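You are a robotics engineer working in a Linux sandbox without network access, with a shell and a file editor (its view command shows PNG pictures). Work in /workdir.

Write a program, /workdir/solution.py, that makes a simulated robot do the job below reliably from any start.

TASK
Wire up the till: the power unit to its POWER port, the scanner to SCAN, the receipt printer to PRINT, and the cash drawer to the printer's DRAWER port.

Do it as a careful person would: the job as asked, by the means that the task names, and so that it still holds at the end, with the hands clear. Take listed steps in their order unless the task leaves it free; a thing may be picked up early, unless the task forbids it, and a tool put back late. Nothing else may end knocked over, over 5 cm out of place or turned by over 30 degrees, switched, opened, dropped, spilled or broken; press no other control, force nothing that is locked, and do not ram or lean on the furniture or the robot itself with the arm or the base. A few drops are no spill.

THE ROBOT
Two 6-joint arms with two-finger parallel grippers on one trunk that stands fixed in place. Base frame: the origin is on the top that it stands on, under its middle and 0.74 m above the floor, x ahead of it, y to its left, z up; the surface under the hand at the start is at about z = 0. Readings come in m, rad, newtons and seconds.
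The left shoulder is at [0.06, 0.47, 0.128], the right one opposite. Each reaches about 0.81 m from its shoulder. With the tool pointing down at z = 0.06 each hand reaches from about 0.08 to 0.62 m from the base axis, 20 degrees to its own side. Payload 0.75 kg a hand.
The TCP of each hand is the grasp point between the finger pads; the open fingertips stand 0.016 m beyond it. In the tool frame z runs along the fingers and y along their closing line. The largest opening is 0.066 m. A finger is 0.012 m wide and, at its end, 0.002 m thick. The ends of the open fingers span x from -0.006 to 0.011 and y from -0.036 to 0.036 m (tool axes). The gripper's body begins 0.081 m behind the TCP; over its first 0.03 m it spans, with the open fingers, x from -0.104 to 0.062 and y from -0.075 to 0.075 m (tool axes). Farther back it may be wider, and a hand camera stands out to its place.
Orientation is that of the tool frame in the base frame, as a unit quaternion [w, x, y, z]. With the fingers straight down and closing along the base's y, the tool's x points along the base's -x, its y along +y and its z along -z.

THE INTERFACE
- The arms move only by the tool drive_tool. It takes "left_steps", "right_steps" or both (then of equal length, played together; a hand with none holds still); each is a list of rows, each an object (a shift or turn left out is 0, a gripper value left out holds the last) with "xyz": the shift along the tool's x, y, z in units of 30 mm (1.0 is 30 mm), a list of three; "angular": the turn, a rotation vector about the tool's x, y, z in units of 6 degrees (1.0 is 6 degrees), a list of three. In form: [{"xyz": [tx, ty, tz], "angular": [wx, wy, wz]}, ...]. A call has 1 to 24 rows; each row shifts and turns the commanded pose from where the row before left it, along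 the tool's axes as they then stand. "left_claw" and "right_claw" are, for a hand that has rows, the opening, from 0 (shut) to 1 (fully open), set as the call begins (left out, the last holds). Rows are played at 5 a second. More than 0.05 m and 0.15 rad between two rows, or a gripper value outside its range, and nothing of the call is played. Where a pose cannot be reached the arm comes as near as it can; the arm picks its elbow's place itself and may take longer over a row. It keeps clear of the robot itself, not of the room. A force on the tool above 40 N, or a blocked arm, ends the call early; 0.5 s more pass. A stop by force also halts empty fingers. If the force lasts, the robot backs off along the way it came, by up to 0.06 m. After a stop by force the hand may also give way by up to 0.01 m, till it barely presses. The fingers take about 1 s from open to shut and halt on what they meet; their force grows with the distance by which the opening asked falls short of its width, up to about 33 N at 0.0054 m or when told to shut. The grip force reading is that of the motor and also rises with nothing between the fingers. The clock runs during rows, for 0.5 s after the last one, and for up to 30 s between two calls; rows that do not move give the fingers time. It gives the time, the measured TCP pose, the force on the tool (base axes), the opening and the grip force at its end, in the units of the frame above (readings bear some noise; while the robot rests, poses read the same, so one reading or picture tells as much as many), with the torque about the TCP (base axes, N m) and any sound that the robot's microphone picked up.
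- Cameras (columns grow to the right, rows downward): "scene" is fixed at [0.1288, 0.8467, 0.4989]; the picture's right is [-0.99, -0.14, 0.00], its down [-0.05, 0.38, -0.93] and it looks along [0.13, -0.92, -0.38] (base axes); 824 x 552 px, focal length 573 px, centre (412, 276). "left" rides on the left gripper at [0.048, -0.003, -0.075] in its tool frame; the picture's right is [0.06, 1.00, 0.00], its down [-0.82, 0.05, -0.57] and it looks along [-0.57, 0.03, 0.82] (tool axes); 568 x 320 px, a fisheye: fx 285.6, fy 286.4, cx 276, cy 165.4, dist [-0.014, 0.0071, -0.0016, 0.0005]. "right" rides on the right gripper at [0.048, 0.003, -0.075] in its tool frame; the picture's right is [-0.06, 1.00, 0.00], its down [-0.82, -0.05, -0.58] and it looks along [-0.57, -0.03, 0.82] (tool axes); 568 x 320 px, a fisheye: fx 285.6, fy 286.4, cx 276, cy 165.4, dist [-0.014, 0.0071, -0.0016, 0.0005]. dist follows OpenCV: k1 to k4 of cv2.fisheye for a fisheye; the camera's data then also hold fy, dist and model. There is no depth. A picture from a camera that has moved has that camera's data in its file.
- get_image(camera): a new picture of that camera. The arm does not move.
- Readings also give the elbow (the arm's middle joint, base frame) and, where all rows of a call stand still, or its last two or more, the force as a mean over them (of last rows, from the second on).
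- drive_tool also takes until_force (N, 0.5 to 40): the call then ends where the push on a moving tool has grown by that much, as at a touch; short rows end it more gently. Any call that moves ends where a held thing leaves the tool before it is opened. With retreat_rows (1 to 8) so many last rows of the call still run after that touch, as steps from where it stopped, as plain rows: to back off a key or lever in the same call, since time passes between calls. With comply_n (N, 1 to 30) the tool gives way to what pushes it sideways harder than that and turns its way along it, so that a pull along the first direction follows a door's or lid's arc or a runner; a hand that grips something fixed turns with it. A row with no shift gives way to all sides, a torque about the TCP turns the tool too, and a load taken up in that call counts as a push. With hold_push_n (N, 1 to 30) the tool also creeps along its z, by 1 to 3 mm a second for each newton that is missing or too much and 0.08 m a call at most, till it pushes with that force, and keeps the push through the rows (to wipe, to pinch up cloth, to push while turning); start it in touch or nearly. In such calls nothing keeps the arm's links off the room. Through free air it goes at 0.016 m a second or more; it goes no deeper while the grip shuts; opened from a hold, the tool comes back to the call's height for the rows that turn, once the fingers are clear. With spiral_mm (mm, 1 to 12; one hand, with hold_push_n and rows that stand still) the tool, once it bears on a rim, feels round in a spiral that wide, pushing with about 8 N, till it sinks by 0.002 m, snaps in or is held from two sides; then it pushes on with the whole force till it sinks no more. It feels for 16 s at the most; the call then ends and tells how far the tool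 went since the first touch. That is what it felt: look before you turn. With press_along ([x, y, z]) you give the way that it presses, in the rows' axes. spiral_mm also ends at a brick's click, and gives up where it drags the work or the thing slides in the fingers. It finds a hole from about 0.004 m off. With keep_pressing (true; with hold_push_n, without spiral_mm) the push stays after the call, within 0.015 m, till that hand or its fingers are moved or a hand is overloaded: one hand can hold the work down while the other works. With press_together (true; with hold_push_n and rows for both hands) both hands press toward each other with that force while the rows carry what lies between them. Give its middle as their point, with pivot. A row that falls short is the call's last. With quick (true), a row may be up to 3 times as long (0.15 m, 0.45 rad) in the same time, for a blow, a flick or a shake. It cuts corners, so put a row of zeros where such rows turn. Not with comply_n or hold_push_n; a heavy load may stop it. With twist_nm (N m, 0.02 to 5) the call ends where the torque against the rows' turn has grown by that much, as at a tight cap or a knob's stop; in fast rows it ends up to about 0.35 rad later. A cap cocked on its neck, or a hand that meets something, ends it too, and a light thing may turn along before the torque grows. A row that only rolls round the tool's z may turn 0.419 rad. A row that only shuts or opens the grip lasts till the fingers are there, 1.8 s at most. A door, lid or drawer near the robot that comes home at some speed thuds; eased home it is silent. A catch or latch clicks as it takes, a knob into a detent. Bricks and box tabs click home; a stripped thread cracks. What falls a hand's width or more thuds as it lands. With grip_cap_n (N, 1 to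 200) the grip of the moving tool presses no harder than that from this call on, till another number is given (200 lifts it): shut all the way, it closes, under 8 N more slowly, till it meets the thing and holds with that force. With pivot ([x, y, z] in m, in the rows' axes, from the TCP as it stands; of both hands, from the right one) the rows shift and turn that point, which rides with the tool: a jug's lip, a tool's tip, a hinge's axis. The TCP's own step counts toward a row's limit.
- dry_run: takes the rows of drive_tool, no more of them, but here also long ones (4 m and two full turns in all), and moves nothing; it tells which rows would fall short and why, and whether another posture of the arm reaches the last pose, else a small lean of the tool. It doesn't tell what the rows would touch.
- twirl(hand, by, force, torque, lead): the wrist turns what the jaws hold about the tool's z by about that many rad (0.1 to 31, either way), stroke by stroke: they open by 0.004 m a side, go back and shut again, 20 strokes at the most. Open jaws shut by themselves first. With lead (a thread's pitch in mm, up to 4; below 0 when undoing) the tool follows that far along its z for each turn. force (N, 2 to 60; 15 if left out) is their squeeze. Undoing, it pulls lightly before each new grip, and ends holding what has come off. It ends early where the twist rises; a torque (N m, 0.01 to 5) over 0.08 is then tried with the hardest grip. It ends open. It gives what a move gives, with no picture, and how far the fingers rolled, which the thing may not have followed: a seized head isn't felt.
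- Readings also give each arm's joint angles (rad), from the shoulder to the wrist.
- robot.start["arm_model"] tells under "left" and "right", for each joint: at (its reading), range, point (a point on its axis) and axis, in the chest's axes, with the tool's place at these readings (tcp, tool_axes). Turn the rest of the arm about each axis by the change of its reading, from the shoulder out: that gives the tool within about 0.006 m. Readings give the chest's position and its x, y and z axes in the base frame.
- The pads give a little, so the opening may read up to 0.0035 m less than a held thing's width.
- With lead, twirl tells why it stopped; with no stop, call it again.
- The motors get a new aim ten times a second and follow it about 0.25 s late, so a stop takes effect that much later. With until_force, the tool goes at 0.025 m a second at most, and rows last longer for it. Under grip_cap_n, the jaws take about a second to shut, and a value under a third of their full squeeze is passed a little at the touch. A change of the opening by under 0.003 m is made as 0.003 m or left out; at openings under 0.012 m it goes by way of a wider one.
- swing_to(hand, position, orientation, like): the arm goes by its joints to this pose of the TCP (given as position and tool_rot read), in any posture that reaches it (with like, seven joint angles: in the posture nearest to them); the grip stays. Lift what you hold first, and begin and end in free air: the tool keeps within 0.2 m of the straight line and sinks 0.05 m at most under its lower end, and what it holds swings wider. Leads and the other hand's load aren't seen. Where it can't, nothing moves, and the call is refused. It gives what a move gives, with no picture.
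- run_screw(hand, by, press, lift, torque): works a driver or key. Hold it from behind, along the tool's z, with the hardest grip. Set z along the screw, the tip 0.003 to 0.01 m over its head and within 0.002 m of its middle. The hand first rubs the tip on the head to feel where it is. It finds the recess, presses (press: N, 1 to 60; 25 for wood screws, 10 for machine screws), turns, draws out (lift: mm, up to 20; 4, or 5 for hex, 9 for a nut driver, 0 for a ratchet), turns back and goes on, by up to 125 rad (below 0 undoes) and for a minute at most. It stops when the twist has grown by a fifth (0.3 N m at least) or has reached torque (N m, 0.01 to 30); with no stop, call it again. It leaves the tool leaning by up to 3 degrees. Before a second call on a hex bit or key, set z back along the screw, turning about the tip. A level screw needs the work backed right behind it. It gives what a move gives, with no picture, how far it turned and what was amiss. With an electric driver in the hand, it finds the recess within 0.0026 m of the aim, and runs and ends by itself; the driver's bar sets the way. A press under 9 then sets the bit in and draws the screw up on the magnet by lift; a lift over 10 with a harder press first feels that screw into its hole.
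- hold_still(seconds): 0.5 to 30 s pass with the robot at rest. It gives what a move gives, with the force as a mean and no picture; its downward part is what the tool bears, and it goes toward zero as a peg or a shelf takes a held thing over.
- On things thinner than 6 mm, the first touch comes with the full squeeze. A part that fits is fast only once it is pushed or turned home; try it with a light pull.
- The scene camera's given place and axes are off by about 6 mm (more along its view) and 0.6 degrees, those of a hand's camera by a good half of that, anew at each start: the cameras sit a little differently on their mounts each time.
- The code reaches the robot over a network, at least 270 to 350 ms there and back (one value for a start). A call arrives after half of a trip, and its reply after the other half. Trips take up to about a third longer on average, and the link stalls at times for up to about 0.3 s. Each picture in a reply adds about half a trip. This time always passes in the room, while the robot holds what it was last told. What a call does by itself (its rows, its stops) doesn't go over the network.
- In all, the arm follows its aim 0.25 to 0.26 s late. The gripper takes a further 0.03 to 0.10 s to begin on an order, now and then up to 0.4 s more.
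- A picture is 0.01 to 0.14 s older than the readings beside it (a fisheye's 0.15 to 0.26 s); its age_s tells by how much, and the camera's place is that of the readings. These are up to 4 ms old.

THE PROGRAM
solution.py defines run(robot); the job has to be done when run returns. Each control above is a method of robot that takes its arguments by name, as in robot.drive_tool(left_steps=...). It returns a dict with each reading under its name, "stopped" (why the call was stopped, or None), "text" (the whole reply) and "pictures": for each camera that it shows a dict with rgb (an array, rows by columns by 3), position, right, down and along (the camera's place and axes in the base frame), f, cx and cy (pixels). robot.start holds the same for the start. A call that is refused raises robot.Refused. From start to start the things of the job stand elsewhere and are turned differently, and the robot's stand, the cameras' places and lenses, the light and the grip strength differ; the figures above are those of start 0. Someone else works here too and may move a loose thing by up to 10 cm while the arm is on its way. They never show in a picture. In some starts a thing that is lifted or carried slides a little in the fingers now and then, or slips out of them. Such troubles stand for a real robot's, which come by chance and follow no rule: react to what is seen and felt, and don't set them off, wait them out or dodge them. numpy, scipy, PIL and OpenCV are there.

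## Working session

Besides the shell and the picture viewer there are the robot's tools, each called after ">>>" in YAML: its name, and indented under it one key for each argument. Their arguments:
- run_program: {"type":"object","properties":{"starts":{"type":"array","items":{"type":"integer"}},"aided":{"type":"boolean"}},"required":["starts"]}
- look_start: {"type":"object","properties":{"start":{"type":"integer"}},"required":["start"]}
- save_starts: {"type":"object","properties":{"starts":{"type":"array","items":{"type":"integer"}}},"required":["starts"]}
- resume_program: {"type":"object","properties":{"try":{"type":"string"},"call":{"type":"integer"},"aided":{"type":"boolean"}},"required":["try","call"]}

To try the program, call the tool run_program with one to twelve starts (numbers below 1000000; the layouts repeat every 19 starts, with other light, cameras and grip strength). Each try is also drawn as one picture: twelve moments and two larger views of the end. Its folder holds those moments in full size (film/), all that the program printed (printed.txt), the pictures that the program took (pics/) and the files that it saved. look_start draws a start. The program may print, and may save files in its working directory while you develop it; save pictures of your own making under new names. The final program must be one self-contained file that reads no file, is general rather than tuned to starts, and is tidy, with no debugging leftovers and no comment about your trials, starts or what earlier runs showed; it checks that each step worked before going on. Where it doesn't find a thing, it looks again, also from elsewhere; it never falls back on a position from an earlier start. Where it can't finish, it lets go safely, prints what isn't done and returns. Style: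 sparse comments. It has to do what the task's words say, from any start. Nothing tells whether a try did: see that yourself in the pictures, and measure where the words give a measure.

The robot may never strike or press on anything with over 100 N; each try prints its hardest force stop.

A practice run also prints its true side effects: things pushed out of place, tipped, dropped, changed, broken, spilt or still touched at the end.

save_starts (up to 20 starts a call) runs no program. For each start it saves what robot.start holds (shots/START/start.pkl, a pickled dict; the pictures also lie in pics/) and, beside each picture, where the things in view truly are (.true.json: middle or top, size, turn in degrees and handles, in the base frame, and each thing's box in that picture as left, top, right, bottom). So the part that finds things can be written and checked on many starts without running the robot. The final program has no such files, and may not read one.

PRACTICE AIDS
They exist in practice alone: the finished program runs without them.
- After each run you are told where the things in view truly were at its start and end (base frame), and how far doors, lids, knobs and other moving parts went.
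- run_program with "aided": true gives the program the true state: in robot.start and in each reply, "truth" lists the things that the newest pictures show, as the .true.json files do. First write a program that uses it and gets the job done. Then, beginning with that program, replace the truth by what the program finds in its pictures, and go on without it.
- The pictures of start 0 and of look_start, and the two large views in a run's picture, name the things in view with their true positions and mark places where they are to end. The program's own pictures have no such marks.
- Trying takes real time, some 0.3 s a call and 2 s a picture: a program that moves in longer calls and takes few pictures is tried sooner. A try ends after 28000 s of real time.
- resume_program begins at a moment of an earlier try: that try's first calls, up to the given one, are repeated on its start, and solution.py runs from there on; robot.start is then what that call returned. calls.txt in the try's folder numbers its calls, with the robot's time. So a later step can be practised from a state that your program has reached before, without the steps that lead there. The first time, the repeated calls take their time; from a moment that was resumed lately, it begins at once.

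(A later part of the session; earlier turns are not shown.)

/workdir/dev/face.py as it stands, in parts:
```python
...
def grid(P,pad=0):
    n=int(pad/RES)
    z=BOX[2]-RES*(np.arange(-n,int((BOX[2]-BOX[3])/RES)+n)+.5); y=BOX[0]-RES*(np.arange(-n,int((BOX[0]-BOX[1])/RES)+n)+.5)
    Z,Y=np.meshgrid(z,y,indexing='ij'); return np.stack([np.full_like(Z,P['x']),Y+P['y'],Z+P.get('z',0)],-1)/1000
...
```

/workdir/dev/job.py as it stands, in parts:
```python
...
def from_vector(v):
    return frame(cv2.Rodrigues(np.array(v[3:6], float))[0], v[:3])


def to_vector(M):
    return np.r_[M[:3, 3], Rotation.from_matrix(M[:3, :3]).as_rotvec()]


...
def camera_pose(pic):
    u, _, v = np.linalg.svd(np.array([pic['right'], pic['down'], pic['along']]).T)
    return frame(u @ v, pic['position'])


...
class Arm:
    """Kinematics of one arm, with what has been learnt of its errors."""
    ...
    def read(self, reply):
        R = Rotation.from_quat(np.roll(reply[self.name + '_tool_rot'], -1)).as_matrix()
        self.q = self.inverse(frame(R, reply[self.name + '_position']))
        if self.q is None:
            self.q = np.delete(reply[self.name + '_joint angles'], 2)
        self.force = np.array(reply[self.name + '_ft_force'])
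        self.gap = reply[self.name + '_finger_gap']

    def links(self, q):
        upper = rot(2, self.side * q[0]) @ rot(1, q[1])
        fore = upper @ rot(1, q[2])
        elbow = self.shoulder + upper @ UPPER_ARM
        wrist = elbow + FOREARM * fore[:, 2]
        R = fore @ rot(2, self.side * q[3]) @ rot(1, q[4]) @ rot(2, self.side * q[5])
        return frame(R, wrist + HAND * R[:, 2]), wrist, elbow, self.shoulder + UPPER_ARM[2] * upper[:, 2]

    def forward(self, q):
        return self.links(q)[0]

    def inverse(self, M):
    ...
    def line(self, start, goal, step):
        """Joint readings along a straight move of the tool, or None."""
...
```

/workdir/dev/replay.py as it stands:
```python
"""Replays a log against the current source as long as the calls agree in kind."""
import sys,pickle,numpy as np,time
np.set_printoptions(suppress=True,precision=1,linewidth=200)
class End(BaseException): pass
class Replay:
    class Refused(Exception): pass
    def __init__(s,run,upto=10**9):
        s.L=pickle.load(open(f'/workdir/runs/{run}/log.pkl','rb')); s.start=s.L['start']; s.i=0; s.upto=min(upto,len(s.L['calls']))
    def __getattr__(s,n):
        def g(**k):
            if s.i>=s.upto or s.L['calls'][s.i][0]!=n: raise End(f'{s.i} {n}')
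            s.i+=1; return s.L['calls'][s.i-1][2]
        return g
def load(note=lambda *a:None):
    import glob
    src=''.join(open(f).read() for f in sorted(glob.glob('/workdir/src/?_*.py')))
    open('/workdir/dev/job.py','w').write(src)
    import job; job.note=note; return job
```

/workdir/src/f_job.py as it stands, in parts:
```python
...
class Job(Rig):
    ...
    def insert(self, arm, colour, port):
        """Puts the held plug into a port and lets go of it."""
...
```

```bash
cd /workdir; grep -v learn runs/011_start0/notes.txt | cut -c1-200 | head -130
```

```text
[30] calib [382.5  76.7  31.4] [array([-1.,  1.,  0., -6.,  1., 38.,  2.,  2.,  2.,  3., -2., -3.]), array([ 11.,   3.,   3., -15., -23.,  26.,  -1.,  -1.,  -3.,  -1.,  -1.,  -0.])] [array([0., 0., 0.
[36] options [(2.5, 'left', [0.337, 0.316], 91, 'OUT'), (inf, 'right', [0.337, 0.316], 91, 'OUT'), (4.7, 'left', [0.332, -0.133], -94, 'POWER'), (9.7, 'right', [0.332, -0.133], -94, 'POWER')]
[39] grasp red OUT left [337.7 317.3   5.3] 90.5 2.547 [78.5 32.  -8. ]
[41] hover [ 0.9  0.4  0.6  9.5 10.6  1.5] 1
[43] descent [0.7 0.1 0.5] [ 0.1 -1.1  2.2]
[44] gap 0.0164
[46] held [-0.2  0.5  0.2  4.6  9.1 -1.1] 30 0.7143 0.0161
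[51] held [-0.3 -0.   0.3  0.9 -2.4 -0.2] 34 0.8095 0.0161
[51] face [-0.  -0.3 -0.9  1.4 -0.2  1.3] 10
[51] tip [-18.5  -1.5  -2.3  -7.1   9.   -0.1]
[54] held [-0.1  0.1 -0.   0.6  1.4 -0.1] 32 0.7619 0.0161
[54] face [-0.4 -0.6 -0.8  0.4  2.1  0.8] 9
[54] tip [-8.   0.2  1.5 -4.9 -2.5 11.6]
[57] held [-0.1 -0.   0.1  0.6 -0.3 -0.1] 31 0.7381 0.0161
[57] face [-0.5 -0.3 -0.4  1.3  1.3  1. ] 9
[57] tip [-3.1 -0.8  0.6 -6.6  3.7  0.4]
[60] held [ 0.1  0.  -0.1  0.6  0.6 -0.2] 31 0.7381 0.0161
[60] face [-0.5 -0.4 -0.7  2.2  1.3  1.1] 9
[60] tip [-2.8 -0.5 -0.8  2.5  5.6 -6.2]
[63] held [-0.1 -0.   0.1  0.6 -0.8 -0.3] 31 0.7381 0.0161
[63] face [-0.4 -0.5 -0.6  1.5  1.2  0.7] 10
[63] tip [-2.7 -1.3 -0.9  5.8  3.4 -0.1]
[66] held [ 0.1  0.1 -0.2  0.5  0.3 -0.1] 35 0.8333 0.0161
[66] face [-0.2 -0.4 -0.3  0.1 -1.1  0.3] 7
[66] tip [-1.3  1.2  0.7 -1.3 -1.3 -4.8]
[69] press 0 [ 2.5 -0.4 -0.4] [-7.   0.7  4.4]
[70] press 4 [ 3.4 -0.4 -0.2] [-8.3  1.1  1. ]
[71] press 9 [ 4.  -0.3 -0.2] [-11.5   1.3  -1.4]
[72] press 14 [ 5.  -0.6  0.1] [-13.2   1.3  -3.9]
[73] press 19 [ 6.5 -0.2  0.1] [-19.8   0.4  -2.6]
[74] press 24 [ 8.5 -0.1  0.5] [-22.    0.7  -6. ]
[75] press 28 [11.2  0.4  0.3] [-38.1   2.4   3.2]
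[77] held [-0.3  0.3 -0.   0.2  1.6 -0.4] 21 0.5 0.0157
[77] face [-0.1 -0.4 -0.3  2.7 -2.2  1.4] 8
[77] depth 11.54
[81] home [ 1.1 -0.3 -0.2  1.  10.5 -0.8] 1
[84] options [(1.4, 'left', [0.305, 0.008], -75, 'POWER'), (8.4, 'right', [0.305, 0.008], -75, 'POWER')]
[86] grasp red POWER left [304.4   7.6   5.9] -74.7 1.954 [-74.7  32.    0. ]
[88] hover [  0.8   0.3   0.1  -1.7 -12.5   1.8] 0.9688
[91] descent [-0.4  0.1 -0.2] [-1.7  4.6  0.9]
[92] gap 0.0157
[94] held [-0.4  0.5  0.3 -0.2  9.  -1.1] 41 1 0.0157
[99] held [ 0.   0.1 -0.1  0.3 -4.6 -0.3] 37 0.9487 0.0157
[99] face [-0.3  0.2 -0.1  1.6  0.4 -0.1] 12
[99] tip [-16.    2.    0.4  -5.8  -0.1   5.2]
[102] held [ 0.  -0.   0.   0.3 -3.2 -0.2] 37 0.9487 0.0157
[102] face [-0.2  0.1 -0.2  3.  -0.7  0. ] 13
[102] tip [-8.1  1.1 -1.6  1.3 -5.8 -0. ]
[105] held [ 0.  -0.   0.   0.1 -4.3 -0.1] 35 0.875 0.0157
[105] face [-0.2  0.2 -0.   3.9 -0.9  0.4] 14
[105] tip [-3.9 -1.2  0.9 -2.9 -6.3  4.9]
[108] held [ 0.1 -0.  -0.  -0.  -4.9 -0. ] 33 0.825 0.0157
[108] face [-0.   0.5 -0.2  6.  -0.8  0.1] 14
[108] tip [-1.6  1.2 -1.5  3.8 -2.2 -0.2]
[111] held [ 0.   0.  -0.   0.1 -1.1 -0.1] 33 0.825 0.0157
[111] face [-0.2  0.2  0.   4.9 -0.4  0.3] 15
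[111] tip [-2.5 -1.  -0.   0.3  4.3 -3.8]
[114] held [ 0.1 -0.  -0.   0.  -2.  -0.1] 34 0.85 0.0157
[114] face [-0.2  0.4 -0.2  6.5 -0.5  0.4] 14
[114] tip [-2.2  1.2 -0.6  1.9 -1.1 -1. ]
[117] press 0 [ 2.7  0.5 -0.3] [-4.1  5.4  1.8]
[118] press 4 [ 4.4  0.3 -0.2] [-5.9  3.1  1.1]
[119] press 9 [ 5.   0.4 -0.1] [-10.8   2.2  -1.6]
[120] press 14 [ 6.3  0.5 -0.2] [-13.5   0.9  -2.9]
[121] press 19 [ 7.3  0.4 -0.3] [-19.    0.9  -2.7]
[122] press 24 [11.5  0.4 -0.4] [-24.8  -0.1  -3.3]
[123] TROUBLE stopped in row 3 (left hand): the arm was blocked; the commanded pose is now the measured one
[129] options [(1.2, 'left', [0.341, 0.145], -21, 'POWER'), (11.7, 'right', [0.341, 0.145], -21, 'POWER')]
[131] grasp red POWER left [341.  144.3   5.4] -21.27 3.466 [-21.3  32.    0. ]
[134] hover [ 0.5  0.5  0.3 -2.4 -9.  -3.4] 0.9692
[139] descent [-0.6  2.9 -1.5] [1.1 0.1 2. ]
[140] gap 0.0157
[142] held [  1.7   0.4   1.   -1.5 -15.9  -1.6] 34 0.8947 0.0157
[146] held [ 0.1  0.  -0.2 -0.1  6.7 -0.1] 33 0.8684 0.0157
[146] face [-0.1  0.5 -0.1  3.8  0.3  0.2] 13
[146] tip [-15.4   2.    0.1   0.9   7.3   2.5]
[148] held [-0.1 -0.   0.1 -0.  -5.1 -0. ] 34 0.8947 0.0157
[148] face [-0.5  0.3 -0.3  3.8  2.1 -0.6] 11
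[148] tip [-8.3 -0.1  0.9  2.2 -2.5  0.4]
[151] held [ 0.  -0.  -0.  -0.1 -5.   0. ] 34 0.8718 0.0157
[151] face [-0.3  0.3 -0.1  4.9  0.7 -0.2] 12
[151] tip [-3.4  1.6 -0.6  4.6 -3.8 -1. ]
[153] held [ 0.1  0.  -0.1 -0.1 -0.6 -0.1] 32 0.8421 0.0157
[153] face [-0.1  0.5 -0.1  5.5  0.   0. ] 11
[153] tip [-2.1 -0.1  0.1  2.3  5.4 -1.7]
[154] press 0 [ 3.3  0.2 -0.2] [-5.   4.6  1.9]
[155] press 4 [ 4.9  0.1 -0. ] [-8.3  3.5  2.7]
[156] press 9 [ 6.5  0.3 -0.2] [-11.3   2.6   1.3]
[157] press 14 [ 7.5  0.1 -0. ] [-16.8   2.9   0.6]
[158] press 19 [12.   0.4 -0.3] [-21.1   0.7  -3. ]
[159] press 24 [12.1  0.3 -0.4] [-32.4   3.3   2.9]
[161] held [-0.4 -0.2  0.3 -0.1  0.6  0.4] 18 0.4737 0.0157
[161] face [-0.   0.4 -0.2  5.4 -0.6  0.3] 14
[161] depth 11.35
[165] home [ 1.  -0.  -0.2  0.1  6.6  2.9] 1
[171] options [(3.1, 'left', [0.217, 0.18], 106, 'SCANNER'), (10.9, 'right', [0.217, 0.18], 106, 'SCANNER'), (inf, 'left', [0.296, -0.263], -81, 'SCAN'), (1.2, 'right', [0.296, -0.263], -81, 'SCAN')]
[174] grasp blue SCAN right [ 298.  -262.6    5.9] -80.35 1.953 [-80.4  32.    0. ]
[176] hover [  2.   -0.6  -0.8   3.1 -18.7  -3.3] 0.8636
[179] descent [ 0.2 -1.2 -1.1] [-1.2 -1.1  0.8]
[180] gap 0.0157
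[182] held [-1.7 -0.1  0.5 -0.7 15.9 -0.1] 41 0.9762 0.0157
[187] held [-0.3  0.1  0.2  0.1 -4.1  0. ] 42 1 0.0157
[187] face [ 0.1 -0.2  0.2 -3.3  1.6 -0.4] 20
[187] tip [-11.2  -4.2  -5.7 -26.3 -10.6  -1.4]
[190] held [-0.2  0.   0.3 -0.1 -9.6  0. ] 33 0.7857 0.0157
[190] face [-0.3 -0.2  0.  -3.5  2.8 -0.7] 18
[190] tip [-8.6  0.9 -0.3 -3.7 -5.9  7.1]
[193] held [ 0.  -0.  -0.   0.  -2.4  0. ] 39 0.907 0.0157
[193] face [-0.2  0.1  0.1 -1.5  1.8  0.2] 16
[193] tip [-4.3 -0.2 -2.7 -3.2  2.1  0.7]
[196] held [-0.1  0.   0.2 -0.2 -2.1 -0. ] 38 0.9048 0.0157
[196] face [-0.1  0.4  0.3 -1.  -0.2  0.2] 18
[196] tip [-0.8  0.7 -0.   2.4 -4.2 -4.7]
[199] held [-0.1  0.  -0.1 -0.1  5.9  0. ] 34 0.8095 0.0157
[199] face [ 0.1 -0.2  0.1 -1.5  0.6 -0.3] 17
[199] tip [-0.8  0.5  2.8 -0.9  0.1  6.9]
[202] held [-0.2  0.1  0.1 -0.1  6.9 -0.4] 34 0.8095 0.0157
[202] face [ 0.2  0.3  0.5  0.1 -1.2 -0.2] 20
[202] tip [-2.1  0.9  4.4  8.1 10.3 -2.7]
[205] press 0 [2.1 1.6 0.2] [-4.4 -9.9 -1.7]
[206] press 4 [ 2.6  1.4 -0.1] [-7.5 -5.1  1.9]
[207] press 9 [4.5 0.4 0. ] [-12.3  -5.7  -0.5]
[208] press 14 [ 6.5  0.5 -0.4] [-16.5  -5.1  -1.3]
[209] TROUBLE stopped in row 3 (right hand): the arm was blocked; the commanded pose is now the measured one
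[219] options [(2.4, 'left', [0.202, 0.243], 80, 'SCANNER'), (12.5, 'right', [0.202, 0.243], 80, 'SCANNER'), (1.2, 'left', [0.328, 0.067], 41, 'SCAN'), (1.4, 'right', [0.328, 0.067], 41, 'SCAN')]
[221] grasp blue SCAN left [328.6  68.4   5.6] 40.51 1.769 [40.5 32.   0. ]
[223] hover [ 1.2  0.6 -0.3 -0.2 -4.8  5.1] 0.8615
[228] descent [ 0.8 -0.8  1.9] [-1.2  3.6  0.7]
[229] gap 0.0157
[231] held [-2.   0.4  2.  -0.3  7.5 -0.3] 39 0.9286 0.0157
```

```bash
cd /workdir; python3 - <<'P'
import pickle,numpy as np
L=pickle.load(open('runs/011_start0/log.pkl','rb'))
for i in (121,122,123,124,207,208,209,245,292):
    n,k,r=L['calls'][i]; print(i+1,n,len(k.get('left_steps',k.get('right_steps',[]))),r['text'][:700].replace('\n',' | ') if i in(122,208) else (r['stopped'],r['left_position'],r['left_ft_force'],r['right_position'],r['right_ft_force']))
P
grep -v learn runs/011_start0/notes.txt | cut -c1-200 | tail -n +131 | grep -v 'held\|face'
```

```text
122 drive_tool 3 (None, [0.3666, 0.1457, 0.048], [-24.8, -0.1, -3.3], [0.2937, -0.4482, 0.2188], [0.3, 0.6, 0.6])
123 drive_tool 3 time: 184.0 | left_position: [0.3666, 0.1456, 0.0481] | left_tool_rot: [0.26, 0.011, 0.965, 0.001] | left_ft_force: [2.1, -0.2, -1.8] | left_moment: [-0.01, -0.04, -0.02] | left_finger_gap: 0.0157 | left_finger_force: 33.3 | left_joint angles: [1.004, 0.288, 0.0, 1.918, -0.668, 0.749, 1.436] | left_elbow: [0.1371, 0.3499, 0.399] | right_position: [0.2938, -0.4482, 0.2188] | right_tool_rot: [-0.01, -0.009, 1.0, 0.016] | right_ft_force: [-0.1, 0.3, -0.3] | right_moment: [0.02, 0.0, 0.03] | right_finger_gap: 0.0661 | right_finger_force: 0.1 | right_joint angles: [0.063, -0.398, 0.0, 1.998, 0.035, 1.559, 0.045] | right_elbow: [-0.0009, -0.4738, 0.4281] | left joints allow a turn about the tool's z of: [4.363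, -1.571] | chest posit
124 drive_tool 6 (None, [0.3301, 0.1459, 0.0459], [3.3, -5.5, -0.8], [0.2937, -0.4482, 0.2188], [0.3, -0.2, -0.2])
125 drive_tool 4 (None, [0.3302, 0.145, 0.03], [0.2, -0.4, 2.1], [0.2937, -0.4482, 0.2188], [0.0, 0.0, -0.7])
208 drive_tool 3 (None, [0.2285, 0.4184, 0.2386], [0.5, -0.2, -0.1], [0.368, 0.0705, 0.0479], [-16.5, -5.1, -1.3])
209 drive_tool 3 time: 304.9 | left_position: [0.2286, 0.4184, 0.2386] | left_tool_rot: [0.002, 0.192, 0.981, -0.01] | left_ft_force: [0.4, -0.4, 0.6] | left_moment: [-0.02, 0.0, 0.0] | left_finger_gap: 0.0658 | left_finger_force: 0.1 | left_joint angles: [0.274, -0.611, 0.0, 2.08, 0.019, 1.667, -0.112] | left_elbow: [-0.0588, 0.503, 0.4081] | right_position: [0.3683, 0.0703, 0.0482] | right_tool_rot: [0.255, 0.0, 0.967, -0.01] | right_ft_force: [-1.6, -9.3, -3.0] | right_moment: [0.09, 0.0, 0.04] | right_finger_gap: 0.0157 | right_finger_force: 33.0 | right_joint angles: [1.203, 0.99, 0.0, 0.649, -0.497, 1.349, 1.276] | right_elbow: [0.1622, -0.205, 0.243] | right joints allow a turn about the tool's z of: [1.745, -4.189] | chest position: [0
210 drive_tool 5 (None, [0.2285, 0.4184, 0.2386], [0.0, 0.5, -0.7], [0.3367, 0.0702, 0.0405], [3.7, 11.2, -1.6])
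246 drive_tool 3 ('stopped in row 3 (left hand): the arm was blocked; the commanded pose is now the measured one', [0.3682, 0.0753, 0.0489], [0.5, -0.1, 0.3], [0.2949, -0.4512, 0.2174], [0.8, 0.0, -0.6])
293 drive_tool 3 ('stopped in row 3 (left hand): the arm was blocked; the commanded pose is now the measured one', [0.3583, 0.073, 0.0493], [-0.5, -0.7, 0.6], [0.295, -0.4511, 0.2173], [0.6, 0.2, -0.3])
[235] tip [-13.8   3.7  -2.4  14.2   1.    0.7]
[237] tip [ -8.    0.7   0.7   0.8 -13.2   2.7]
[240] tip [-3.  -0.3  0.3 -1.7 -1.5  1.2]
[241] press 0 [ 2.2 -0.1  0.4] [-3.5  5.4  0.4]
[242] press 4 [ 3.4 -0.3  0.3] [-6.8  5.   1.3]
[243] press 9 [ 4.6 -0.4  0.4] [-12.2   1.1   3.3]
[244] press 14 [5.9 0.1 0.4] [-16.2   2.9  -0.6]
[245] press 19 [ 8.9 -0.   0.5] [-18.1   1.1  -2.1]
[246] TROUBLE stopped in row 3 (left hand): the arm was blocked; the commanded pose is now the measured one
[254] options [(2.3, 'left', [0.202, 0.244], 80, 'SCANNER'), (11.9, 'right', [0.202, 0.244], 80, 'SCANNER'), (1.9, 'left', [0.327, 0.077], 42, 'SCAN'), (2.1, 'right', [0.327, 0.077], 42, 'SCAN')]
[256] grasp blue SCAN left [327.9  77.9   5.9] 43.22 2.701 [43.2 32.   0. ]
[258] hover [ 0.9  0.4 -0.5  1.2 -5.3  1.6] 0.8615
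[263] descent [ 0.2  0.4 -0.9] [ 0.8 -3.5 -0.2]
[264] gap 0.0157
[270] tip [-14.6   2.5   0.5  -3.8   5.6   4.2]
[273] tip [ -6.3   0.4   0.1   2.1 -10.9   5.7]
[276] tip [-4.   1.   1.2  3.2 -2.8  5.7]
[279] tip [ -1.4  -0.8   0.1  -4.1 -13.   -0.3]
[282] tip [-1.3 -0.4  0.8  1.6  4.4  1.7]
[285] tip [-2.4  0.3 -1.9  2.2 -2.5 -3.4]
[288] press 0 [ 2.4 -2.1  2.5] [-2.5  4.7  0.2]
[289] press 4 [ 2.5 -2.3  2.2] [-7.2  2.4  1.3]
[290] press 9 [ 2.5 -2.5  2.1] [-12.    3.2   3. ]
[291] press 14 [ 2.5 -2.4  2.1] [-20.    1.9   2.4]
[292] press 19 [ 2.5 -2.4  2.1] [-25.    3.    1.7]
[293] TROUBLE stopped in row 3 (left hand): the arm was blocked; the commanded pose is now the measured one
```

```bash
cd /workdir; cat > dev/aims.py <<'P'
import sys; sys.path.insert(0,'/workdir/dev')
from replay import *
J=load()
def track(run):
    """yields per drive call: index, arm name, list of aims, q after, reply"""
    L=pickle.load(open(f'/workdir/runs/{run}/log.pkl','rb'))
    arms={n:J.Arm(n,L['start']) for n in('left','right')}; M={n:a.forward(a.q) for n,a in arms.items()}; out=[]
    for i,(n,k,r) in enumerate(L['calls']):
        if n!='drive_tool': continue
        for nm,a in arms.items():
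            q0=a.q.copy(); a.read(r)
            if nm+'_steps' in k:
                aims=[a.inverse(M[nm])]
                for row in k[nm+'_steps']:
                    M[nm]=M[nm]@J.from_vector(np.r_[np.array(row['xyz'])*.03,np.array(row['angular'])*np.radians(6)]); aims.append(a.inverse(M[nm]))
                out.append(dict(i=i+1,arm=a,name=nm,aims=aims,q0=q0,q=a.q.copy(),r=r,k=k,M=M[nm].copy()))
            if r['stopped'] or ('out of reach' in r['text'] and nm+'_steps' in k): M[nm]=a.forward(a.q)
    return L,out
if __name__=='__main__':
    L,T=track(sys.argv[1])
    for t in T:
        if any(int(a)<=t['i']<=int(b) for a,b in zip(sys.argv[2::2],sys.argv[3::2])):
            a=t['arm']; d=J.to_vector(J.inv(a.forward(t['q']))@t['M'])
            print(t['i'],t['name'],len(t['aims'])-1,'daim',(t['aims'][-1]-t['aims'][0])*1e3,'dq',(t['q']-t['q0'])*1e3,'lag',(t['aims'][-1]-t['q'])*1e3,'%.0fmm %.0fmrad'%(J.norm(d[:3])*1e3,J.norm(d[3:])*1e3),'B' if t['r']['stopped'] else '',t['r'][t['name']+'_ft_force'])
P
python3 dev/aims.py 011_start0 73 76 121 123 158 160 207 209 244 246 291 293 | sed 's/daim.*lag/lag/'; python3 dev/aims.py 011_start0 186 205
```

```text
73 left 3 lag [-23.8  -2.9 -39.9 -46.2 -17.3  20.4] 26mm 63mrad  [-19.8, 0.4, -2.6]
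74 left 3 lag [-27.6  -4.  -46.6 -59.  -23.9  27.2] 31mm 78mrad  [-22.0, 0.7, -6.0]
75 left 3 lag [-29.8  -4.5 -54.1 -62.2 -26.8  29.9] 35mm 89mrad  [-38.1, 2.4, 3.2]
76 left 3 lag [  0.9   6.5  -8.  -35.2   3.7  32.1] 4mm 13mrad  [-3.2, 0.3, 2.4]
121 left 3 lag [-90.3   1.7 -27.1 -42.3   5.7  -2.1] 46mm 79mrad  [-19.0, 0.9, -2.7]
122 left 3 lag [-106.7   -1.7  -28.6  -53.6   13.3    7.8] 56mm 103mrad  [-24.8, -0.1, -3.3]
123 left 3 lag [-135.7    1.6  -37.3  -65.3    5.7    7.6] 70mm 125mrad B [2.1, -0.2, -1.8]
158 left 3 lag [-85.4   0.5 -21.9 -41.8   4.4   2. ] 43mm 76mrad  [-21.1, 0.7, -3.0]
159 left 3 lag [-120.8    3.6  -32.8  -51.4   -3.2   -4.8] 60mm 99mrad  [-32.4, 3.3, 2.9]
160 left 3 lag [-4.7  6.4 -7.3  0.5 -8.  -9.4] 3mm 8mrad  [-3.9, 2.9, 2.8]
207 right 3 lag [-71.8 -19.5   8.6 -17.5 -15.7   8.1] 48mm 77mrad  [-12.3, -5.7, -0.5]
208 right 3 lag [-108.   -22.2   12.9  -39.8  -20.3   14.7] 74mm 118mrad  [-16.5, -5.1, -1.3]
209 right 3 lag [-152.1  -25.4   16.9  -51.9  -35.2    7.5] 103mm 152mrad B [-1.6, -9.3, -3.0]
244 left 3 lag [-79.1  -5.  -11.  -30.4  -9.6   6.2] 43mm 73mrad  [-16.2, 2.9, -0.6]
245 left 3 lag [-104.7   -2.8  -20.3  -38.8    3.     1.5] 58mm 97mrad  [-18.1, 1.1, -2.1]
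246 left 3 lag [-137.8   -6.1  -19.3  -51.8   -6.9    3.3] 76mm 124mrad B [0.5, -0.1, 0.3]
291 left 3 lag [-89.    2.7 -15.4 -33.9  -0.6   1.7] 48mm 80mrad  [-20.0, 1.9, 2.4]
292 left 3 lag [-118.8    1.   -17.2  -47.2   -2.8    2.6] 65mm 106mrad  [-25.0, 3.0, 1.7]
293 left 3 lag [-149.4   -0.7  -19.5  -60.4   -4.5    4.5] 82mm 134mrad B [-0.5, -0.7, 0.6]
186 right 3 daim [-39.5  52.5 -50.5   4.  -21.9 -33.7] dq [-30.   49.3 -48.    2.7 -20.9 -34.8] lag [ -0.9 -12.    1.2  11.5 -14.1  -0.3] 7mm 26mrad  [-3.6, -10.4, -0.6]
188 right 2 daim [ -9.   -0.5 -23.1  20.3  -4.7 -12.3] dq [ -8.9   2.1 -18.6  19.5 -10.5  -8. ] lag [ -1.  -14.5  -3.4  12.3  -8.3  -4.6] 10mm 26mrad  [-3.2, -6.6, -1.1]
189 right 2 daim [ -0.1 -16.1  -4.6   0.8  10.2  -4.3] dq [ -0.6   0.4  -8.8   5.6   5.4 -15.6] lag [ -0.5 -31.    0.9   7.6  -3.5   6.7] 18mm 38mrad  [0.4, 1.4, -1.6]
191 right 2 daim [ -9.8  21.4 -17.8   8.5   6.   -7.6] dq [ -8.7   4.8 -22.2   9.2  13.2  -7.8] lag [ -1.5 -14.4   5.2   6.8 -10.7   6.9] 7mm 24mrad  [-4.0, -10.3, -0.5]
192 right 2 daim [ -1.1   2.6  17.3  -0.7 -11.6   0.2] dq [ -0.8   5.3   8.2   0.2 -10.8   1.2] lag [ -1.8 -17.1  14.3   5.9 -11.4   5.9] 5mm 17mrad  [-2.9, -6.4, -0.1]
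194 right 2 daim [ -3.2   0.8 -23.    0.2   7.9  -5.1] dq [ -2.8   8.6 -32.9   0.   16.7  -7. ] lag [ -2.2 -24.9  24.3   6.1 -20.2   7.7] 7mm 23mrad  [-1.9, -3.1, 0.0]
195 right 2 daim [ -0.4 -21.8  36.    0.2 -17.5  12.1] dq [-1.5 -1.4 11.4 -0.9 -9.5  3.6] lag [ -1.1 -45.3  48.9   7.3 -28.2  16.2] 12mm 31mrad  [1.4, 7.2, 0.4]
197 right 2 daim [  0.2  -6.3  10.5   4.1  -2.7 -14.1] dq [  0.1  -3.6  33.4   6.5 -16.5  -1.9] lag [ -0.9 -48.   26.    4.8 -14.5   4.1] 21mm 37mrad  [4.1, 12.3, -1.1]
198 right 3 daim [  0.1  -2.7 -35.9  -7.8  18.1  -2.1] dq [ -0.7  -4.7 -27.1  -5.9  14.9 -11.3] lag [ -0.1 -46.   17.3   3.  -11.3  13.3] 23mm 46mrad  [2.5, 6.9, -2.0]
200 right 2 daim [ 8.8  0.3 21.9 -2.4 -8.7 23.3] dq [ 0.6 -9.1 27.2 -3.7 -8.2 22.4] lag [  8.1 -36.6  12.1   4.3 -11.7  14.2] 19mm 42mrad  [1.0, -0.8, -0.9]
201 right 2 daim [  1.6  23.1 -31.3   6.3   8.3 -19.1] dq [  0.6   1.5 -19.7   7.3   5.1  -8.7] lag [  9.1 -15.1   0.5   3.2  -8.5   3.7] 11mm 26mrad  [-3.6, -8.3, 0.1]
203 right 2 daim [  3.1   1.4  29.3 -19.6 -15.4  18.4] dq [  2.5   1.6  11.1 -17.3 -10.5   9.5] lag [  9.6 -15.3  18.7   0.9 -13.3  12.6] 7mm 16mrad  [-1.6, -4.8, 1.0]
204 right 2 daim [  0.5  -0.2   5.2   7.7  -0.4 -11.1] dq [ 1.8  2.8  6.  -0.3 -3.2 -5.3] lag [  8.3 -18.4  17.9   8.9 -10.5   6.8] 8mm 18mrad  [-0.1, -1.8, 0.6]
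205 right 3 daim [-17.1  14.4 -40.4   2.9  11.  -15.8] dq [ -6.7  11.2 -28.2   3.8   8.6 -18.2] lag [ -2.1 -15.2   5.7   8.   -8.1   9.2] 7mm 24mrad  [-4.4, -9.9, -1.7]
```

```bash
cd /workdir; cat > dev/u2.py <<'P'
from aims import *
L,T=track(sys.argv[1])
for t in T:
    if any(int(a)<=t['i']<=int(b) for a,b in zip(sys.argv[2::2],sys.argv[3::2])):
        a=t['arm']; n,k,r=L['calls'][t['i']]
        s=''
        if n=='get_image':
            pic=r['pictures'][a.name]; q=a.inverse(J.camera_pose(pic)@J.inv(a.mount)); s='pic %s'%((q-t['q'])*1e3)
        print(t['i'],t['r']['time'],len(t['aims'])-1,'daim',((t['aims'][-1]-t['aims'][0])*1e3).round(),'dq',((t['q']-t['q0'])*1e3).round(),'lag',((t['aims'][-1]-t['q'])*1e3).round(),s)
P
cd dev; python3 u2.py 011_start0 186 204 50 68; python3 -c "
import pickle
L=pickle.load(open('/workdir/runs/011_start0/log.pkl','rb')); print(L['calls'][195][2].keys(), L['calls'][195][2]['text']); print(L['calls'][194][2]['text'][700:])"
```

```text
50 89.2 2 daim [-46. 114. -31. -72. -89.  45.] dq [-45. 106. -17. -63. -90.  34.] lag [ -6.   3.  -9. -21.   1.   8.] pic [ 0.3 -2.9  2.7 -0.6 -2.5  1. ]
52 91.2 3 daim [-19.  23. -27.  -9.  -4. -23.] dq [-26.  26. -27.  -2. -11. -36.] lag [  1.  -0. -10. -27.   8.  21.] 
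53 92.4 2 daim [ 14. -17.  -1.  -6.  12.  33.] dq [ 6. -8. -0. -2.  7. 28.] lag [  9.  -9. -10. -31.  12.  26.] pic [ 1.1 -4.1  1.8 -0.8  1.3  1.8]
55 94.2 2 daim [-17.  31. -11.  13. -14. -37.] dq [ -3.  16.  -7.  -5.  -9. -17.] lag [ -5.   6. -14. -14.   8.   6.] 
56 95.4 2 daim [ -7.   1.  -4.  12.  -0. -10.] dq [-12.   1.  -8.  34.  -2. -32.] lag [ -1.   6. -10. -36.   9.  27.] pic [ 0.8 -4.   1.7  3.8  1.7 -1.9]
58 97.2 2 daim [  8.   5.  -0. -32.  -2.  33.] dq [  5.   4.  -2. -49.   2.  49.] lag [  3.   7.  -8. -19.   5.  11.] 
59 98.4 2 daim [-11.   1.  15.  27.  -4. -36.] dq [ -4.   2.   0.  40.  -1. -49.] lag [ -4.   6.   6. -32.   3.  23.] pic [ 0.6 -3.9  3.1 -3.5 -0.6  4.6]
61 100.2 2 daim [ -0. -15.   1. -19.  -2.  29.] dq [ -8.  -4.   8. -26. -12.  30.] lag [  4.  -6.  -1. -25.  13.  22.] 
62 101.4 2 daim [ 15.  16. -20.  17.  14. -21.] dq [20.  7. -9. -6. 20. 15.] lag [ -1.   4. -12.  -1.   7. -14.] pic [-1.4 -3.3  1.4  7.  -0.5 -7.4]
64 103.2 2 daim [-17. -19.  15.  13. -13. -18.] dq [-10.  -5.  -1.  31.  -4. -34.] lag [ -9. -10.   5. -19.  -1.   2.] 
65 104.6 2 daim [ -1.   1.   4. -23.  -4.  26.] dq [ -8.  -2.  -0.   5.  -3. -11.] lag [ -2.  -7.   9. -48.  -3.  39.] pic [-1.2 -4.8  5.6 -0.9 -3.8 -4.5]
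67 106.5 2 daim [ 17.  16.  -1. -15.  10.  27.] dq [  9.   2.   6. -36.  -3.  40.] lag [  6.   7.   2. -27.  10.  26.] 
68 107.8 2 daim [  1.   1. -19.  25.   9. -23.] dq [  2.   2. -10.  24.  14. -15.] lag [  5.   6.  -8. -26.   5.  18.] 
186 278.9 3 daim [-40.  53. -51.   4. -22. -34.] dq [-30.  49. -48.   3. -21. -35.] lag [ -1. -12.   1.  12. -14.  -0.] pic [-0.7 -1.6  3.1  1.2 -1.6 -2.4]
188 280.7 2 daim [ -9.  -0. -23.  20.  -5. -12.] dq [ -9.   2. -19.  20. -10.  -8.] lag [ -1. -15.  -3.  12.  -8.  -5.] 
189 282.0 2 daim [ -0. -16.  -5.   1.  10.  -4.] dq [ -1.   0.  -9.   6.   5. -16.] lag [ -0. -31.   1.   8.  -4.   7.] pic [-0.3  3.4 -6.4  1.1  4.8 -2.4]
191 283.8 2 daim [-10.  21. -18.   9.   6.  -8.] dq [ -9.   5. -22.   9.  13.  -8.] lag [ -2. -14.   5.   7. -11.   7.] 
192 285.1 2 daim [ -1.   3.  17.  -1. -12.   0.] dq [ -1.   5.   8.   0. -11.   1.] lag [ -2. -17.  14.   6. -11.   6.] pic [-0.6  4.2 -8.7  1.4  7.  -4.8]
194 286.9 2 daim [ -3.   1. -23.   0.   8.  -5.] dq [ -3.   9. -33.   0.  17.  -7.] lag [ -2. -25.  24.   6. -20.   8.] 
195 288.1 2 daim [ -0. -22.  36.   0. -18.  12.] dq [-2. -1. 11. -1. -9.  4.] lag [ -1. -45.  49.   7. -28.  16.] pic [-0.1  2.9 -4.9  0.6  3.1 -3.4]
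197 289.9 2 daim [  0.  -6.  10.   4.  -3. -14.] dq [  0.  -4.  33.   7. -16.  -2.] lag [ -1. -48.  26.   5. -15.   4.] 
198 291.4 3 daim [  0.  -3. -36.  -8.  18.  -2.] dq [ -1.  -5. -27.  -6.  15. -11.] lag [ -0. -46.  17.   3. -11.  13.] pic [-0.5  1.5 -3.6  0.2  3.  -2.9]
200 293.3 2 daim [ 9.  0. 22. -2. -9. 23.] dq [ 1. -9. 27. -4. -8. 22.] lag [  8. -37.  12.   4. -12.  14.] 
201 294.5 2 daim [  2.  23. -31.   6.   8. -19.] dq [  1.   2. -20.   7.   5.  -9.] lag [  9. -15.   1.   3.  -8.   4.] pic [ 0.2  2.6 -3.9 -1.   2.8 -3.8]
203 296.4 2 daim [  3.   1.  29. -20. -15.  18.] dq [  3.   2.  11. -17. -11.  10.] lag [ 10. -15.  19.   1. -13.  13.] 
204 297.6 2 daim [  1.  -0.   5.   8.  -0. -11.] dq [ 2.  3.  6. -0. -3. -5.] lag [  8. -18.  18.   9. -11.   7.] 
dict_keys(['stopped', 'text', 'taken', 'truth', 'pictures']) taken
ion: [0.0001, -0.0, 0.128]
chest axes: [[1.0, 0.0, 0.0], [0.0, 1.0, 0.0], [0.0, 0.0, 1.0]]
stops so far: 1
```

```bash
cd /workdir; cat > dev/u3.py <<'P'
from aims import *
L,T=track(sys.argv[1]); prev={}
for t in T:
    a=t['arm']; ja=np.delete(t['r'][t['name']+'_joint angles'],2); P=a.forward(t['q'])
    if any(int(x)<=t['i']<=int(b) for x,b in zip(sys.argv[2::2],sys.argv[3::2])):
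        n,k,r=L['calls'][t['i']]
        s=''
        if n=='get_image':
            pic=r['pictures'][a.name]; Q=J.camera_pose(pic)@J.inv(a.mount); s='pic %s'%((Q-P)[:3,3]*1e3)
        print(t['i'],'daim',((t['M']-a.forward(t['aims'][0]))[:3,3]*1e3),'dp',((P-a.forward(t['q0']))[:3,3]*1e3),'dja',((ja-prev[a])*1e3).round(),'ja-q',((ja-t['q'])*1e3).round(),'lag',((t['aims'][-1]-ja)*1e3).round(),s)
    prev[a]=ja
P
cd dev; python3 u3.py 011_start0 186 204 50 68
```

```text
50 daim [ 20.    0.  -14.9] dp [ 15.5   1.1 -17. ] dja [-44. 105. -15. -64. -90.  37.] ja-q [-2. -1.  2.  5. -1. -5.] lag [ -4.   4. -11. -25.   1.  13.] pic [-0.5 -0.1  0.2]
52 daim [10.3  1.5  2.1] dp [10.9  2.2  1.3] dja [-24.  26. -28.  -9. -13. -28.] ja-q [ 0. -1.  0. -2. -2.  3.] lag [  1.   1. -10. -25.  10.  18.] 
53 daim [-0.7 -2.5  4.8] dp [-0.5 -0.9  2.1] dja [ 7. -8.  0.  2.  9. 22.] ja-q [ 1. -1.  1.  2. -0. -4.] lag [  8.  -8. -11. -33.  13.  30.] pic [-0.5  0.1  0.6]
55 daim [ 3.8  1.6 -5.7] dp [ 2.7 -0.9 -2.1] dja [ -2.  17.  -7. -11.  -9.  -7.] ja-q [ 2.  0.  1. -5. -0.  6.] lag [ -7.   6. -15. -10.   8.  -1.] 
56 daim [1.3 1.  0.6] dp [2.2 0.5 1.3] dja [-14.   2.  -9.  46.   2. -43.] ja-q [-0.  1. -1.  7.  3. -5.] lag [ -0.   4.  -9. -43.   6.  32.] pic [-0.7 -0.   0.5]
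58 daim [ 0.7 -1.2 -0.5] dp [2.1 0.8 0.6] dja [  5.   3.  -2. -56.   0.  54.] ja-q [-0.  0. -1. -0.  1. -0.] lag [  3.   7.  -7. -19.   4.  11.] 
59 daim [-5.4  3.8 -5.4] dp [-1.7 -0.6 -1.8] dja [ -3.   2.   2.  38.  -2. -47.] ja-q [ 1. -0.  1. -2.  0.  1.] lag [ -5.   6.   5. -30.   2.  22.] pic [-0.6  0.2  0.4]
61 daim [2.  0.1 5. ] dp [0.7 2.6 0.2] dja [ -9.  -3.   5. -19. -12.  24.] ja-q [ 0.  1. -2.  5.  1. -5.] lag [  4.  -6.   1. -29.  12.  27.] 
62 daim [ 2.3 -5.3 -0.2] dp [-0.8 -3.6 -0.4] dja [17.  7. -9.  0. 19.  7.] ja-q [ -3.   1.  -2.  11.   0. -12.] lag [  2.   3. -10. -12.   7.  -1.] pic [-0.4  0.1  0.4]
64 daim [-1.9  4.3  1.3] dp [0.6 0.5 1.4] dja [ -7.  -6.   0.  21.  -3. -23.] ja-q [-0.  0. -1.  1.  1. -1.] lag [ -9. -10.   5. -20.  -2.   3.] 
65 daim [ 0.3  1.1 -0.4] dp [0.9 1.8 0.6] dja [-10.  -3.   0.  11.  -5. -19.] ja-q [-2. -1. -0.  7. -1. -9.] lag [  0.  -6.   9. -54.  -2.  48.] pic [-1.1  0.5 -0. ]
67 daim [-2.6 -2.2 -4.9] dp [-1.1 -0.6 -1.4] dja [ 10.   3.   7. -37.   0.  44.] ja-q [-1. -0.  0.  5.  2. -5.] lag [  7.   7.   2. -33.   8.  31.] 
68 daim [ 4.5 -2.8  4.4] dp [ 0.5 -0.9  1. ] dja [  4.   2. -10.  17.  12. -11.] ja-q [ 1.  0.  0. -2. -0. -1.] lag [  4.   6.  -8. -24.   5.  19.] 
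186 daim [ 23.6  -0.1 -15. ] dp [ 18.4   1.7 -14. ] dja [-30.  47. -45.   2. -25. -33.] ja-q [ 0. -3.  4.  1. -4. -0.] lag [ -1.  -9.  -3.  11. -10.   0.] pic [ 0.1 -0.3 -0.1]
188 daim [3.4 3.7 6.1] dp [3.3 3.8 3.1] dja [ -9.   7. -26.  19.  -5.  -9.] ja-q [ 0.  1. -3.  1.  2. -1.] lag [ -1. -16.  -0.  12. -10.  -3.] 
189 daim [ 0.2 -0.1 11. ] dp [-0.2  0.7  2. ] dja [ -1.   0.  -7.   7.   5. -15.] ja-q [-0.  1. -1.  2.  1. -1.] lag [ -0. -32.   2.   6.  -5.   7.] pic [ 0.1  0.  -0.2]
191 daim [ 4.4 -1.7 -8.1] dp [ 4.  -0.8  3.2] dja [ -9.   4. -23.   9.  14.  -7.] ja-q [-1.  0. -2.  2.  2.  0.] lag [ -1. -15.   7.   5. -13.   7.] 
192 daim [-0.  -1.6 -7. ] dp [ 0.2 -0.1 -5.7] dja [  0.   7.   7.   0. -10.   0.] ja-q [ 0.  2. -3.  2.  3. -1.] lag [ -2. -19.  18.   4. -14.   7.] pic [ 0.3 -0.1  0.1]
194 daim [2.9 1.8 6.9] dp [2.8 1.5 5.2] dja [ -4.   5. -26.  -2.  10.  -6.] ja-q [-1. -2.  4. -0. -4. -0.] lag [ -1. -23.  21.   7. -16.   8.] 
195 daim [-1.  -2.   1.8] dp [ 0.7 -0.7 -2.6] dja [-1.  0.  9.  0. -5.  4.] ja-q [-0. -0.  1.  0.  1.  0.] lag [ -1. -45.  48.   7. -29.  16.] pic [ 0.   0.1 -0.3]
197 daim [-1.2 -0.8  0. ] dp [-2.6 -2.6 -9. ] dja [  0.  -2.  28.   7. -12.  -5.] ja-q [-0.  1. -4.  1.  5. -3.] lag [ -0. -49.  30.   4. -20.   7.] 
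198 daim [ 2.9  2.9 13.9] dp [ 2.7  2.2 12. ] dja [  0.  -7. -23.  -7.  10.  -9.] ja-q [ 0. -1. -0. -0.  0. -0.] lag [ -0. -45.  17.   3. -11.  14.] pic [ 0.3 -0.2  0.2]
200 daim [-5.5  0.2 -7.1] dp [-1.  -2.9 -2.9] dja [ 0. -7. 24. -3. -5. 23.] ja-q [-0.  1. -3.  1.  3.  0.] lag [  9. -38.  15.   4. -15.  14.] 
201 daim [-0.7  3.5 -4.4] dp [-0.4  3.2  4.8] dja [  1.   0. -15.   5.   2.  -9.] ja-q [ 0. -1.  2. -2.  0. -0.] lag [  9. -15.  -1.   5.  -9.   4.] pic [ 0.1  0.  -0.3]
203 daim [ 0.2 -2.7 -8.4] dp [ 1.1 -0.3 -2.8] dja [  2.   4.   5. -14.  -7.   7.] ja-q [-1.  2. -5.  2.  4. -3.] lag [ 10. -17.  23.  -1. -17.  15.] 
204 daim [-1.9 -0.4 -2.3] dp [-1.3 -0.2 -3.6] dja [ 2.  0. 12. -2. -7. -4.] ja-q [-0. -1.  1. -0.  0. -1.] lag [  9. -17.  16.   9. -11.   8.] 
```

```bash
cd /workdir; cat > dev/u4.py <<'P'
from aims import *
import matplotlib; matplotlib.use('Agg'); import matplotlib.pyplot as plt
fig,ax=plt.subplots(2,6,figsize=(18,8))
for run in sys.argv[1:]:
  L,T=track(run)
  for t in T:
    a=t['arm']; ja=np.delete(t['r'][t['name']+'_joint angles'],2); A=np.array(t['aims'])
    if t['r']['stopped'] or J.norm(A[-1]-A[-2])>1e-9 or J.norm(t['r'][t['name']+'_ft_force'])>14: continue
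    M,w,e,top=a.links(t['q']); r=lambda p:np.hypot(*(p-a.shoulder)[:2])*np.sign((p-a.shoulder)[:2]@(w-a.shoulder)[:2])
    h=w+0.09*M[:3,2]
    x=[r(h),r(h)+0.7*r(e),r(h)-r(e),r(h)-r(w),r(h)-r(w),t['q'][4]]
    d=A[-1]-A[0]
    for j in range(6):
        dd=np.diff(A[:,j])
        if abs(d[j])>0.06 and (dd*d[j]>=-1e-9).all():
            ax[int(t['name']=='right'),j].plot(x[j],(A[-1,j]-ja[j])*1e3,'r.' if d[j]>0 else 'b.',ms=4)
for a in ax.ravel(): a.grid()
plt.tight_layout(); plt.savefig('/workdir/view/a.png',dpi=80)
P
cd dev; python3 u4.py 010_start0 011_start0
```

```text
Traceback (most recent call last):
  File "/workdir/dev/u4.py", line 2, in <module>
    import matplotlib; matplotlib.use('Agg'); import matplotlib.pyplot as plt
    ^^^^^^^^^^^^^^^^^
ModuleNotFoundError: No module named 'matplotlib'
```

```bash
cd /workdir; cat > dev/pl.py <<'P'
import cv2,numpy as np
def panel(pts,w=300,h=300,title=''):
    """pts: list of (x,y,colour)"""
    im=np.full((h,w,3),255,'u1')
    if not pts: return im
    X=np.array([p[:2] for p in pts],float); lo,hi=X.min(0),X.max(0); hi=hi+1e-9
    f=lambda x,y:(int(35+(x-lo[0])/(hi[0]-lo[0])*(w-45)),int(h-20-(y-lo[1])/(hi[1]-lo[1])*(h-40)))
    for k in (0,1):
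        st=10**np.floor(np.log10((hi[k]-lo[k])/2.5)); st*=1 if (hi[k]-lo[k])/st<8 else 2 if (hi[k]-lo[k])/st<16 else 5
        for v in np.arange(np.ceil(lo[k]/st)*st,hi[k],st):
            a,b=(f(v,lo[1]),f(v,hi[1])) if k==0 else (f(lo[0],v),f(hi[0],v))
            cv2.line(im,a,b,(210,210,210)); cv2.putText(im,'%g'%round(v,4),(a[0]-8,h-5) if k==0 else (2,a[1]+4),0,.35,(0,0,0))
    for x,y,c in pts: cv2.circle(im,f(x,y),2,c,-1)
    cv2.putText(im,title,(40,12),0,.45,(0,0,0)); return im
def grid(P,out='/workdir/view/a.png',**k): cv2.imwrite(out,np.vstack([np.hstack([panel(p,**k) for p in row]) for row in P]))
P
cd dev; python3 - <<'P'
s=open('u4.py').read()
s=s.replace("import matplotlib; matplotlib.use('Agg'); import matplotlib.pyplot as plt\nfig,ax=plt.subplots(2,6,figsize=(18,8))","import pl; ax=[[[] for j in range(6)] for i in range(2)]")
s=s.replace("ax[int(t['name']=='right'),j].plot(x[j],(A[-1,j]-ja[j])*1e3,'r.' if d[j]>0 else 'b.',ms=4)","ax[int(t['name']=='right')][j].append((x[j],(A[-1,j]-ja[j])*1e3,(0,0,255) if d[j]>0 else (255,0,0)))")
s=s[:s.index("for a in ax.ravel")]+"pl.grid(ax,w=260)\n"
open('u4.py','w').write(s)
P
python3 u4.py 010_start0 011_start0
```

```text
(no output)
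```

View /workdir/view/a.png

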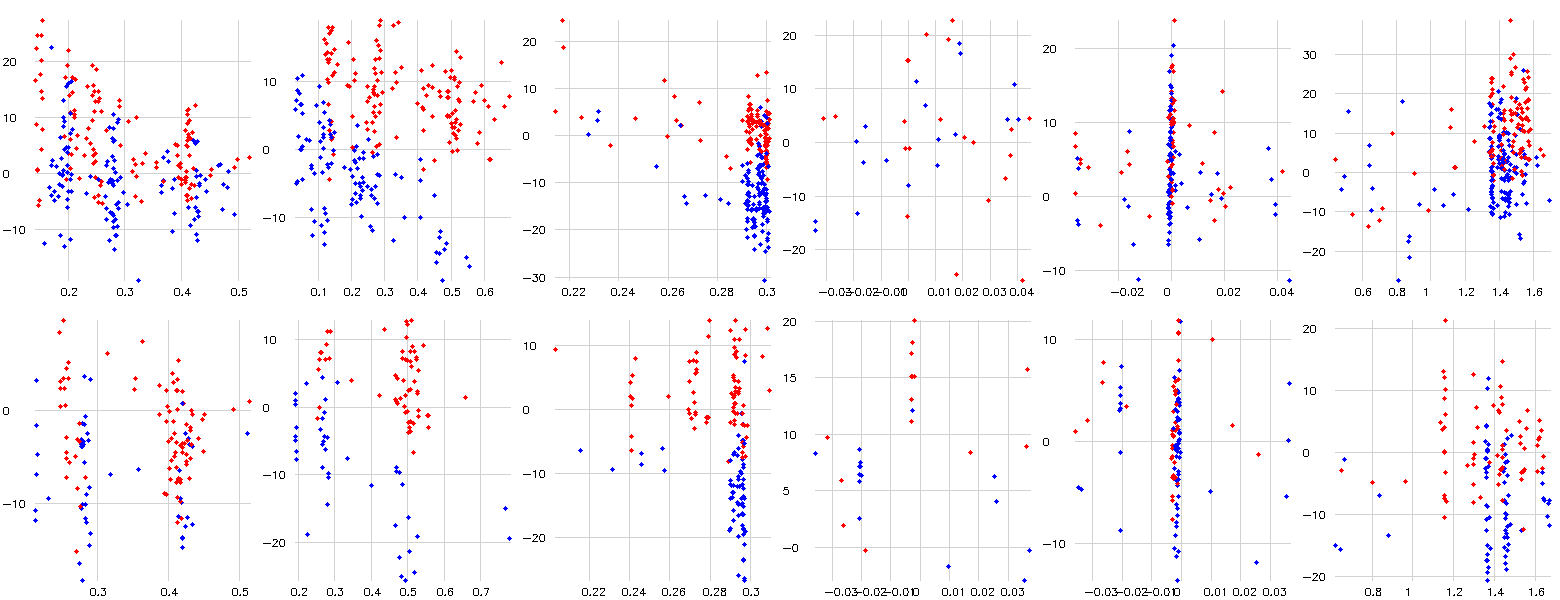

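```bash
cd /workdir; cat > dev/u5.py <<'P'
from aims import *
import pl
from scipy.optimize import least_squares
ax=[[[] for j in range(6)] for i in range(2)]
L,T=track(sys.argv[1]); stop=min([t['i'] for t in T if t['r']['stopped']]+[9999])
for nm in('left','right'):
    D=[]
    for t in T:
        if t['name']!=nm or t['i']>=stop: continue
        a=t['arm']; ja=np.delete(t['r'][nm+'_joint angles'],2); A=np.array(t['aims'])
        if J.norm(A[-1]-A[-2])>1e-9 or J.norm(t['r'][nm+'_ft_force'])>14: continue
        d=A[-1]-A[0]; ok=np.array([abs(d[j])>.05 and (np.diff(A[:,j])*d[j]>=-1e-9).all() for j in range(6)])
        D.append((t['M'],ja,np.sign(d),ok,t['i']))
    def lags(v): return np.array([a.inverse(J.from_vector(v[:6])@M)-ja for M,ja,*_ in D])
    S=np.array([d[2] for d in D]); OK=np.array([d[3] for d in D])
    f=lambda v:np.r_[((lags(v)-S*v[6:12]-v[12:18])*1e3)[OK],v*30]
    s=least_squares(f,np.zeros(18)); print(nm,len(D),s.x*1e3,np.std(s.fun))
    l=lags(s.x)
    for k,d in enumerate(D):
        for j in range(6):
            if d[3][j]: ax[int(nm=='right')][j].append((d[4],l[k,j]*1e3,(0,0,255) if d[2][j]>0 else (255,0,0)))
pl.grid(ax,w=260)
P
cd dev; python3 u5.py 010_start0
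```

```text
left 166 [  0.9  -5.3   5.9 -18.8  -0.9   0.6   4.7   5.2   7.9   4.9   1.8   5.8   1.4  -3.9  -4.   -1.   -2.7   5.3] 5.487545737050292
right 55 [  2.7   4.1   9.8  25.6 -17.1   0.3   4.7   6.8   7.7   5.3   2.7   6.9   1.2 -23.9  -4.   -9.5  -0.2   6.5] 4.058792644037222
```

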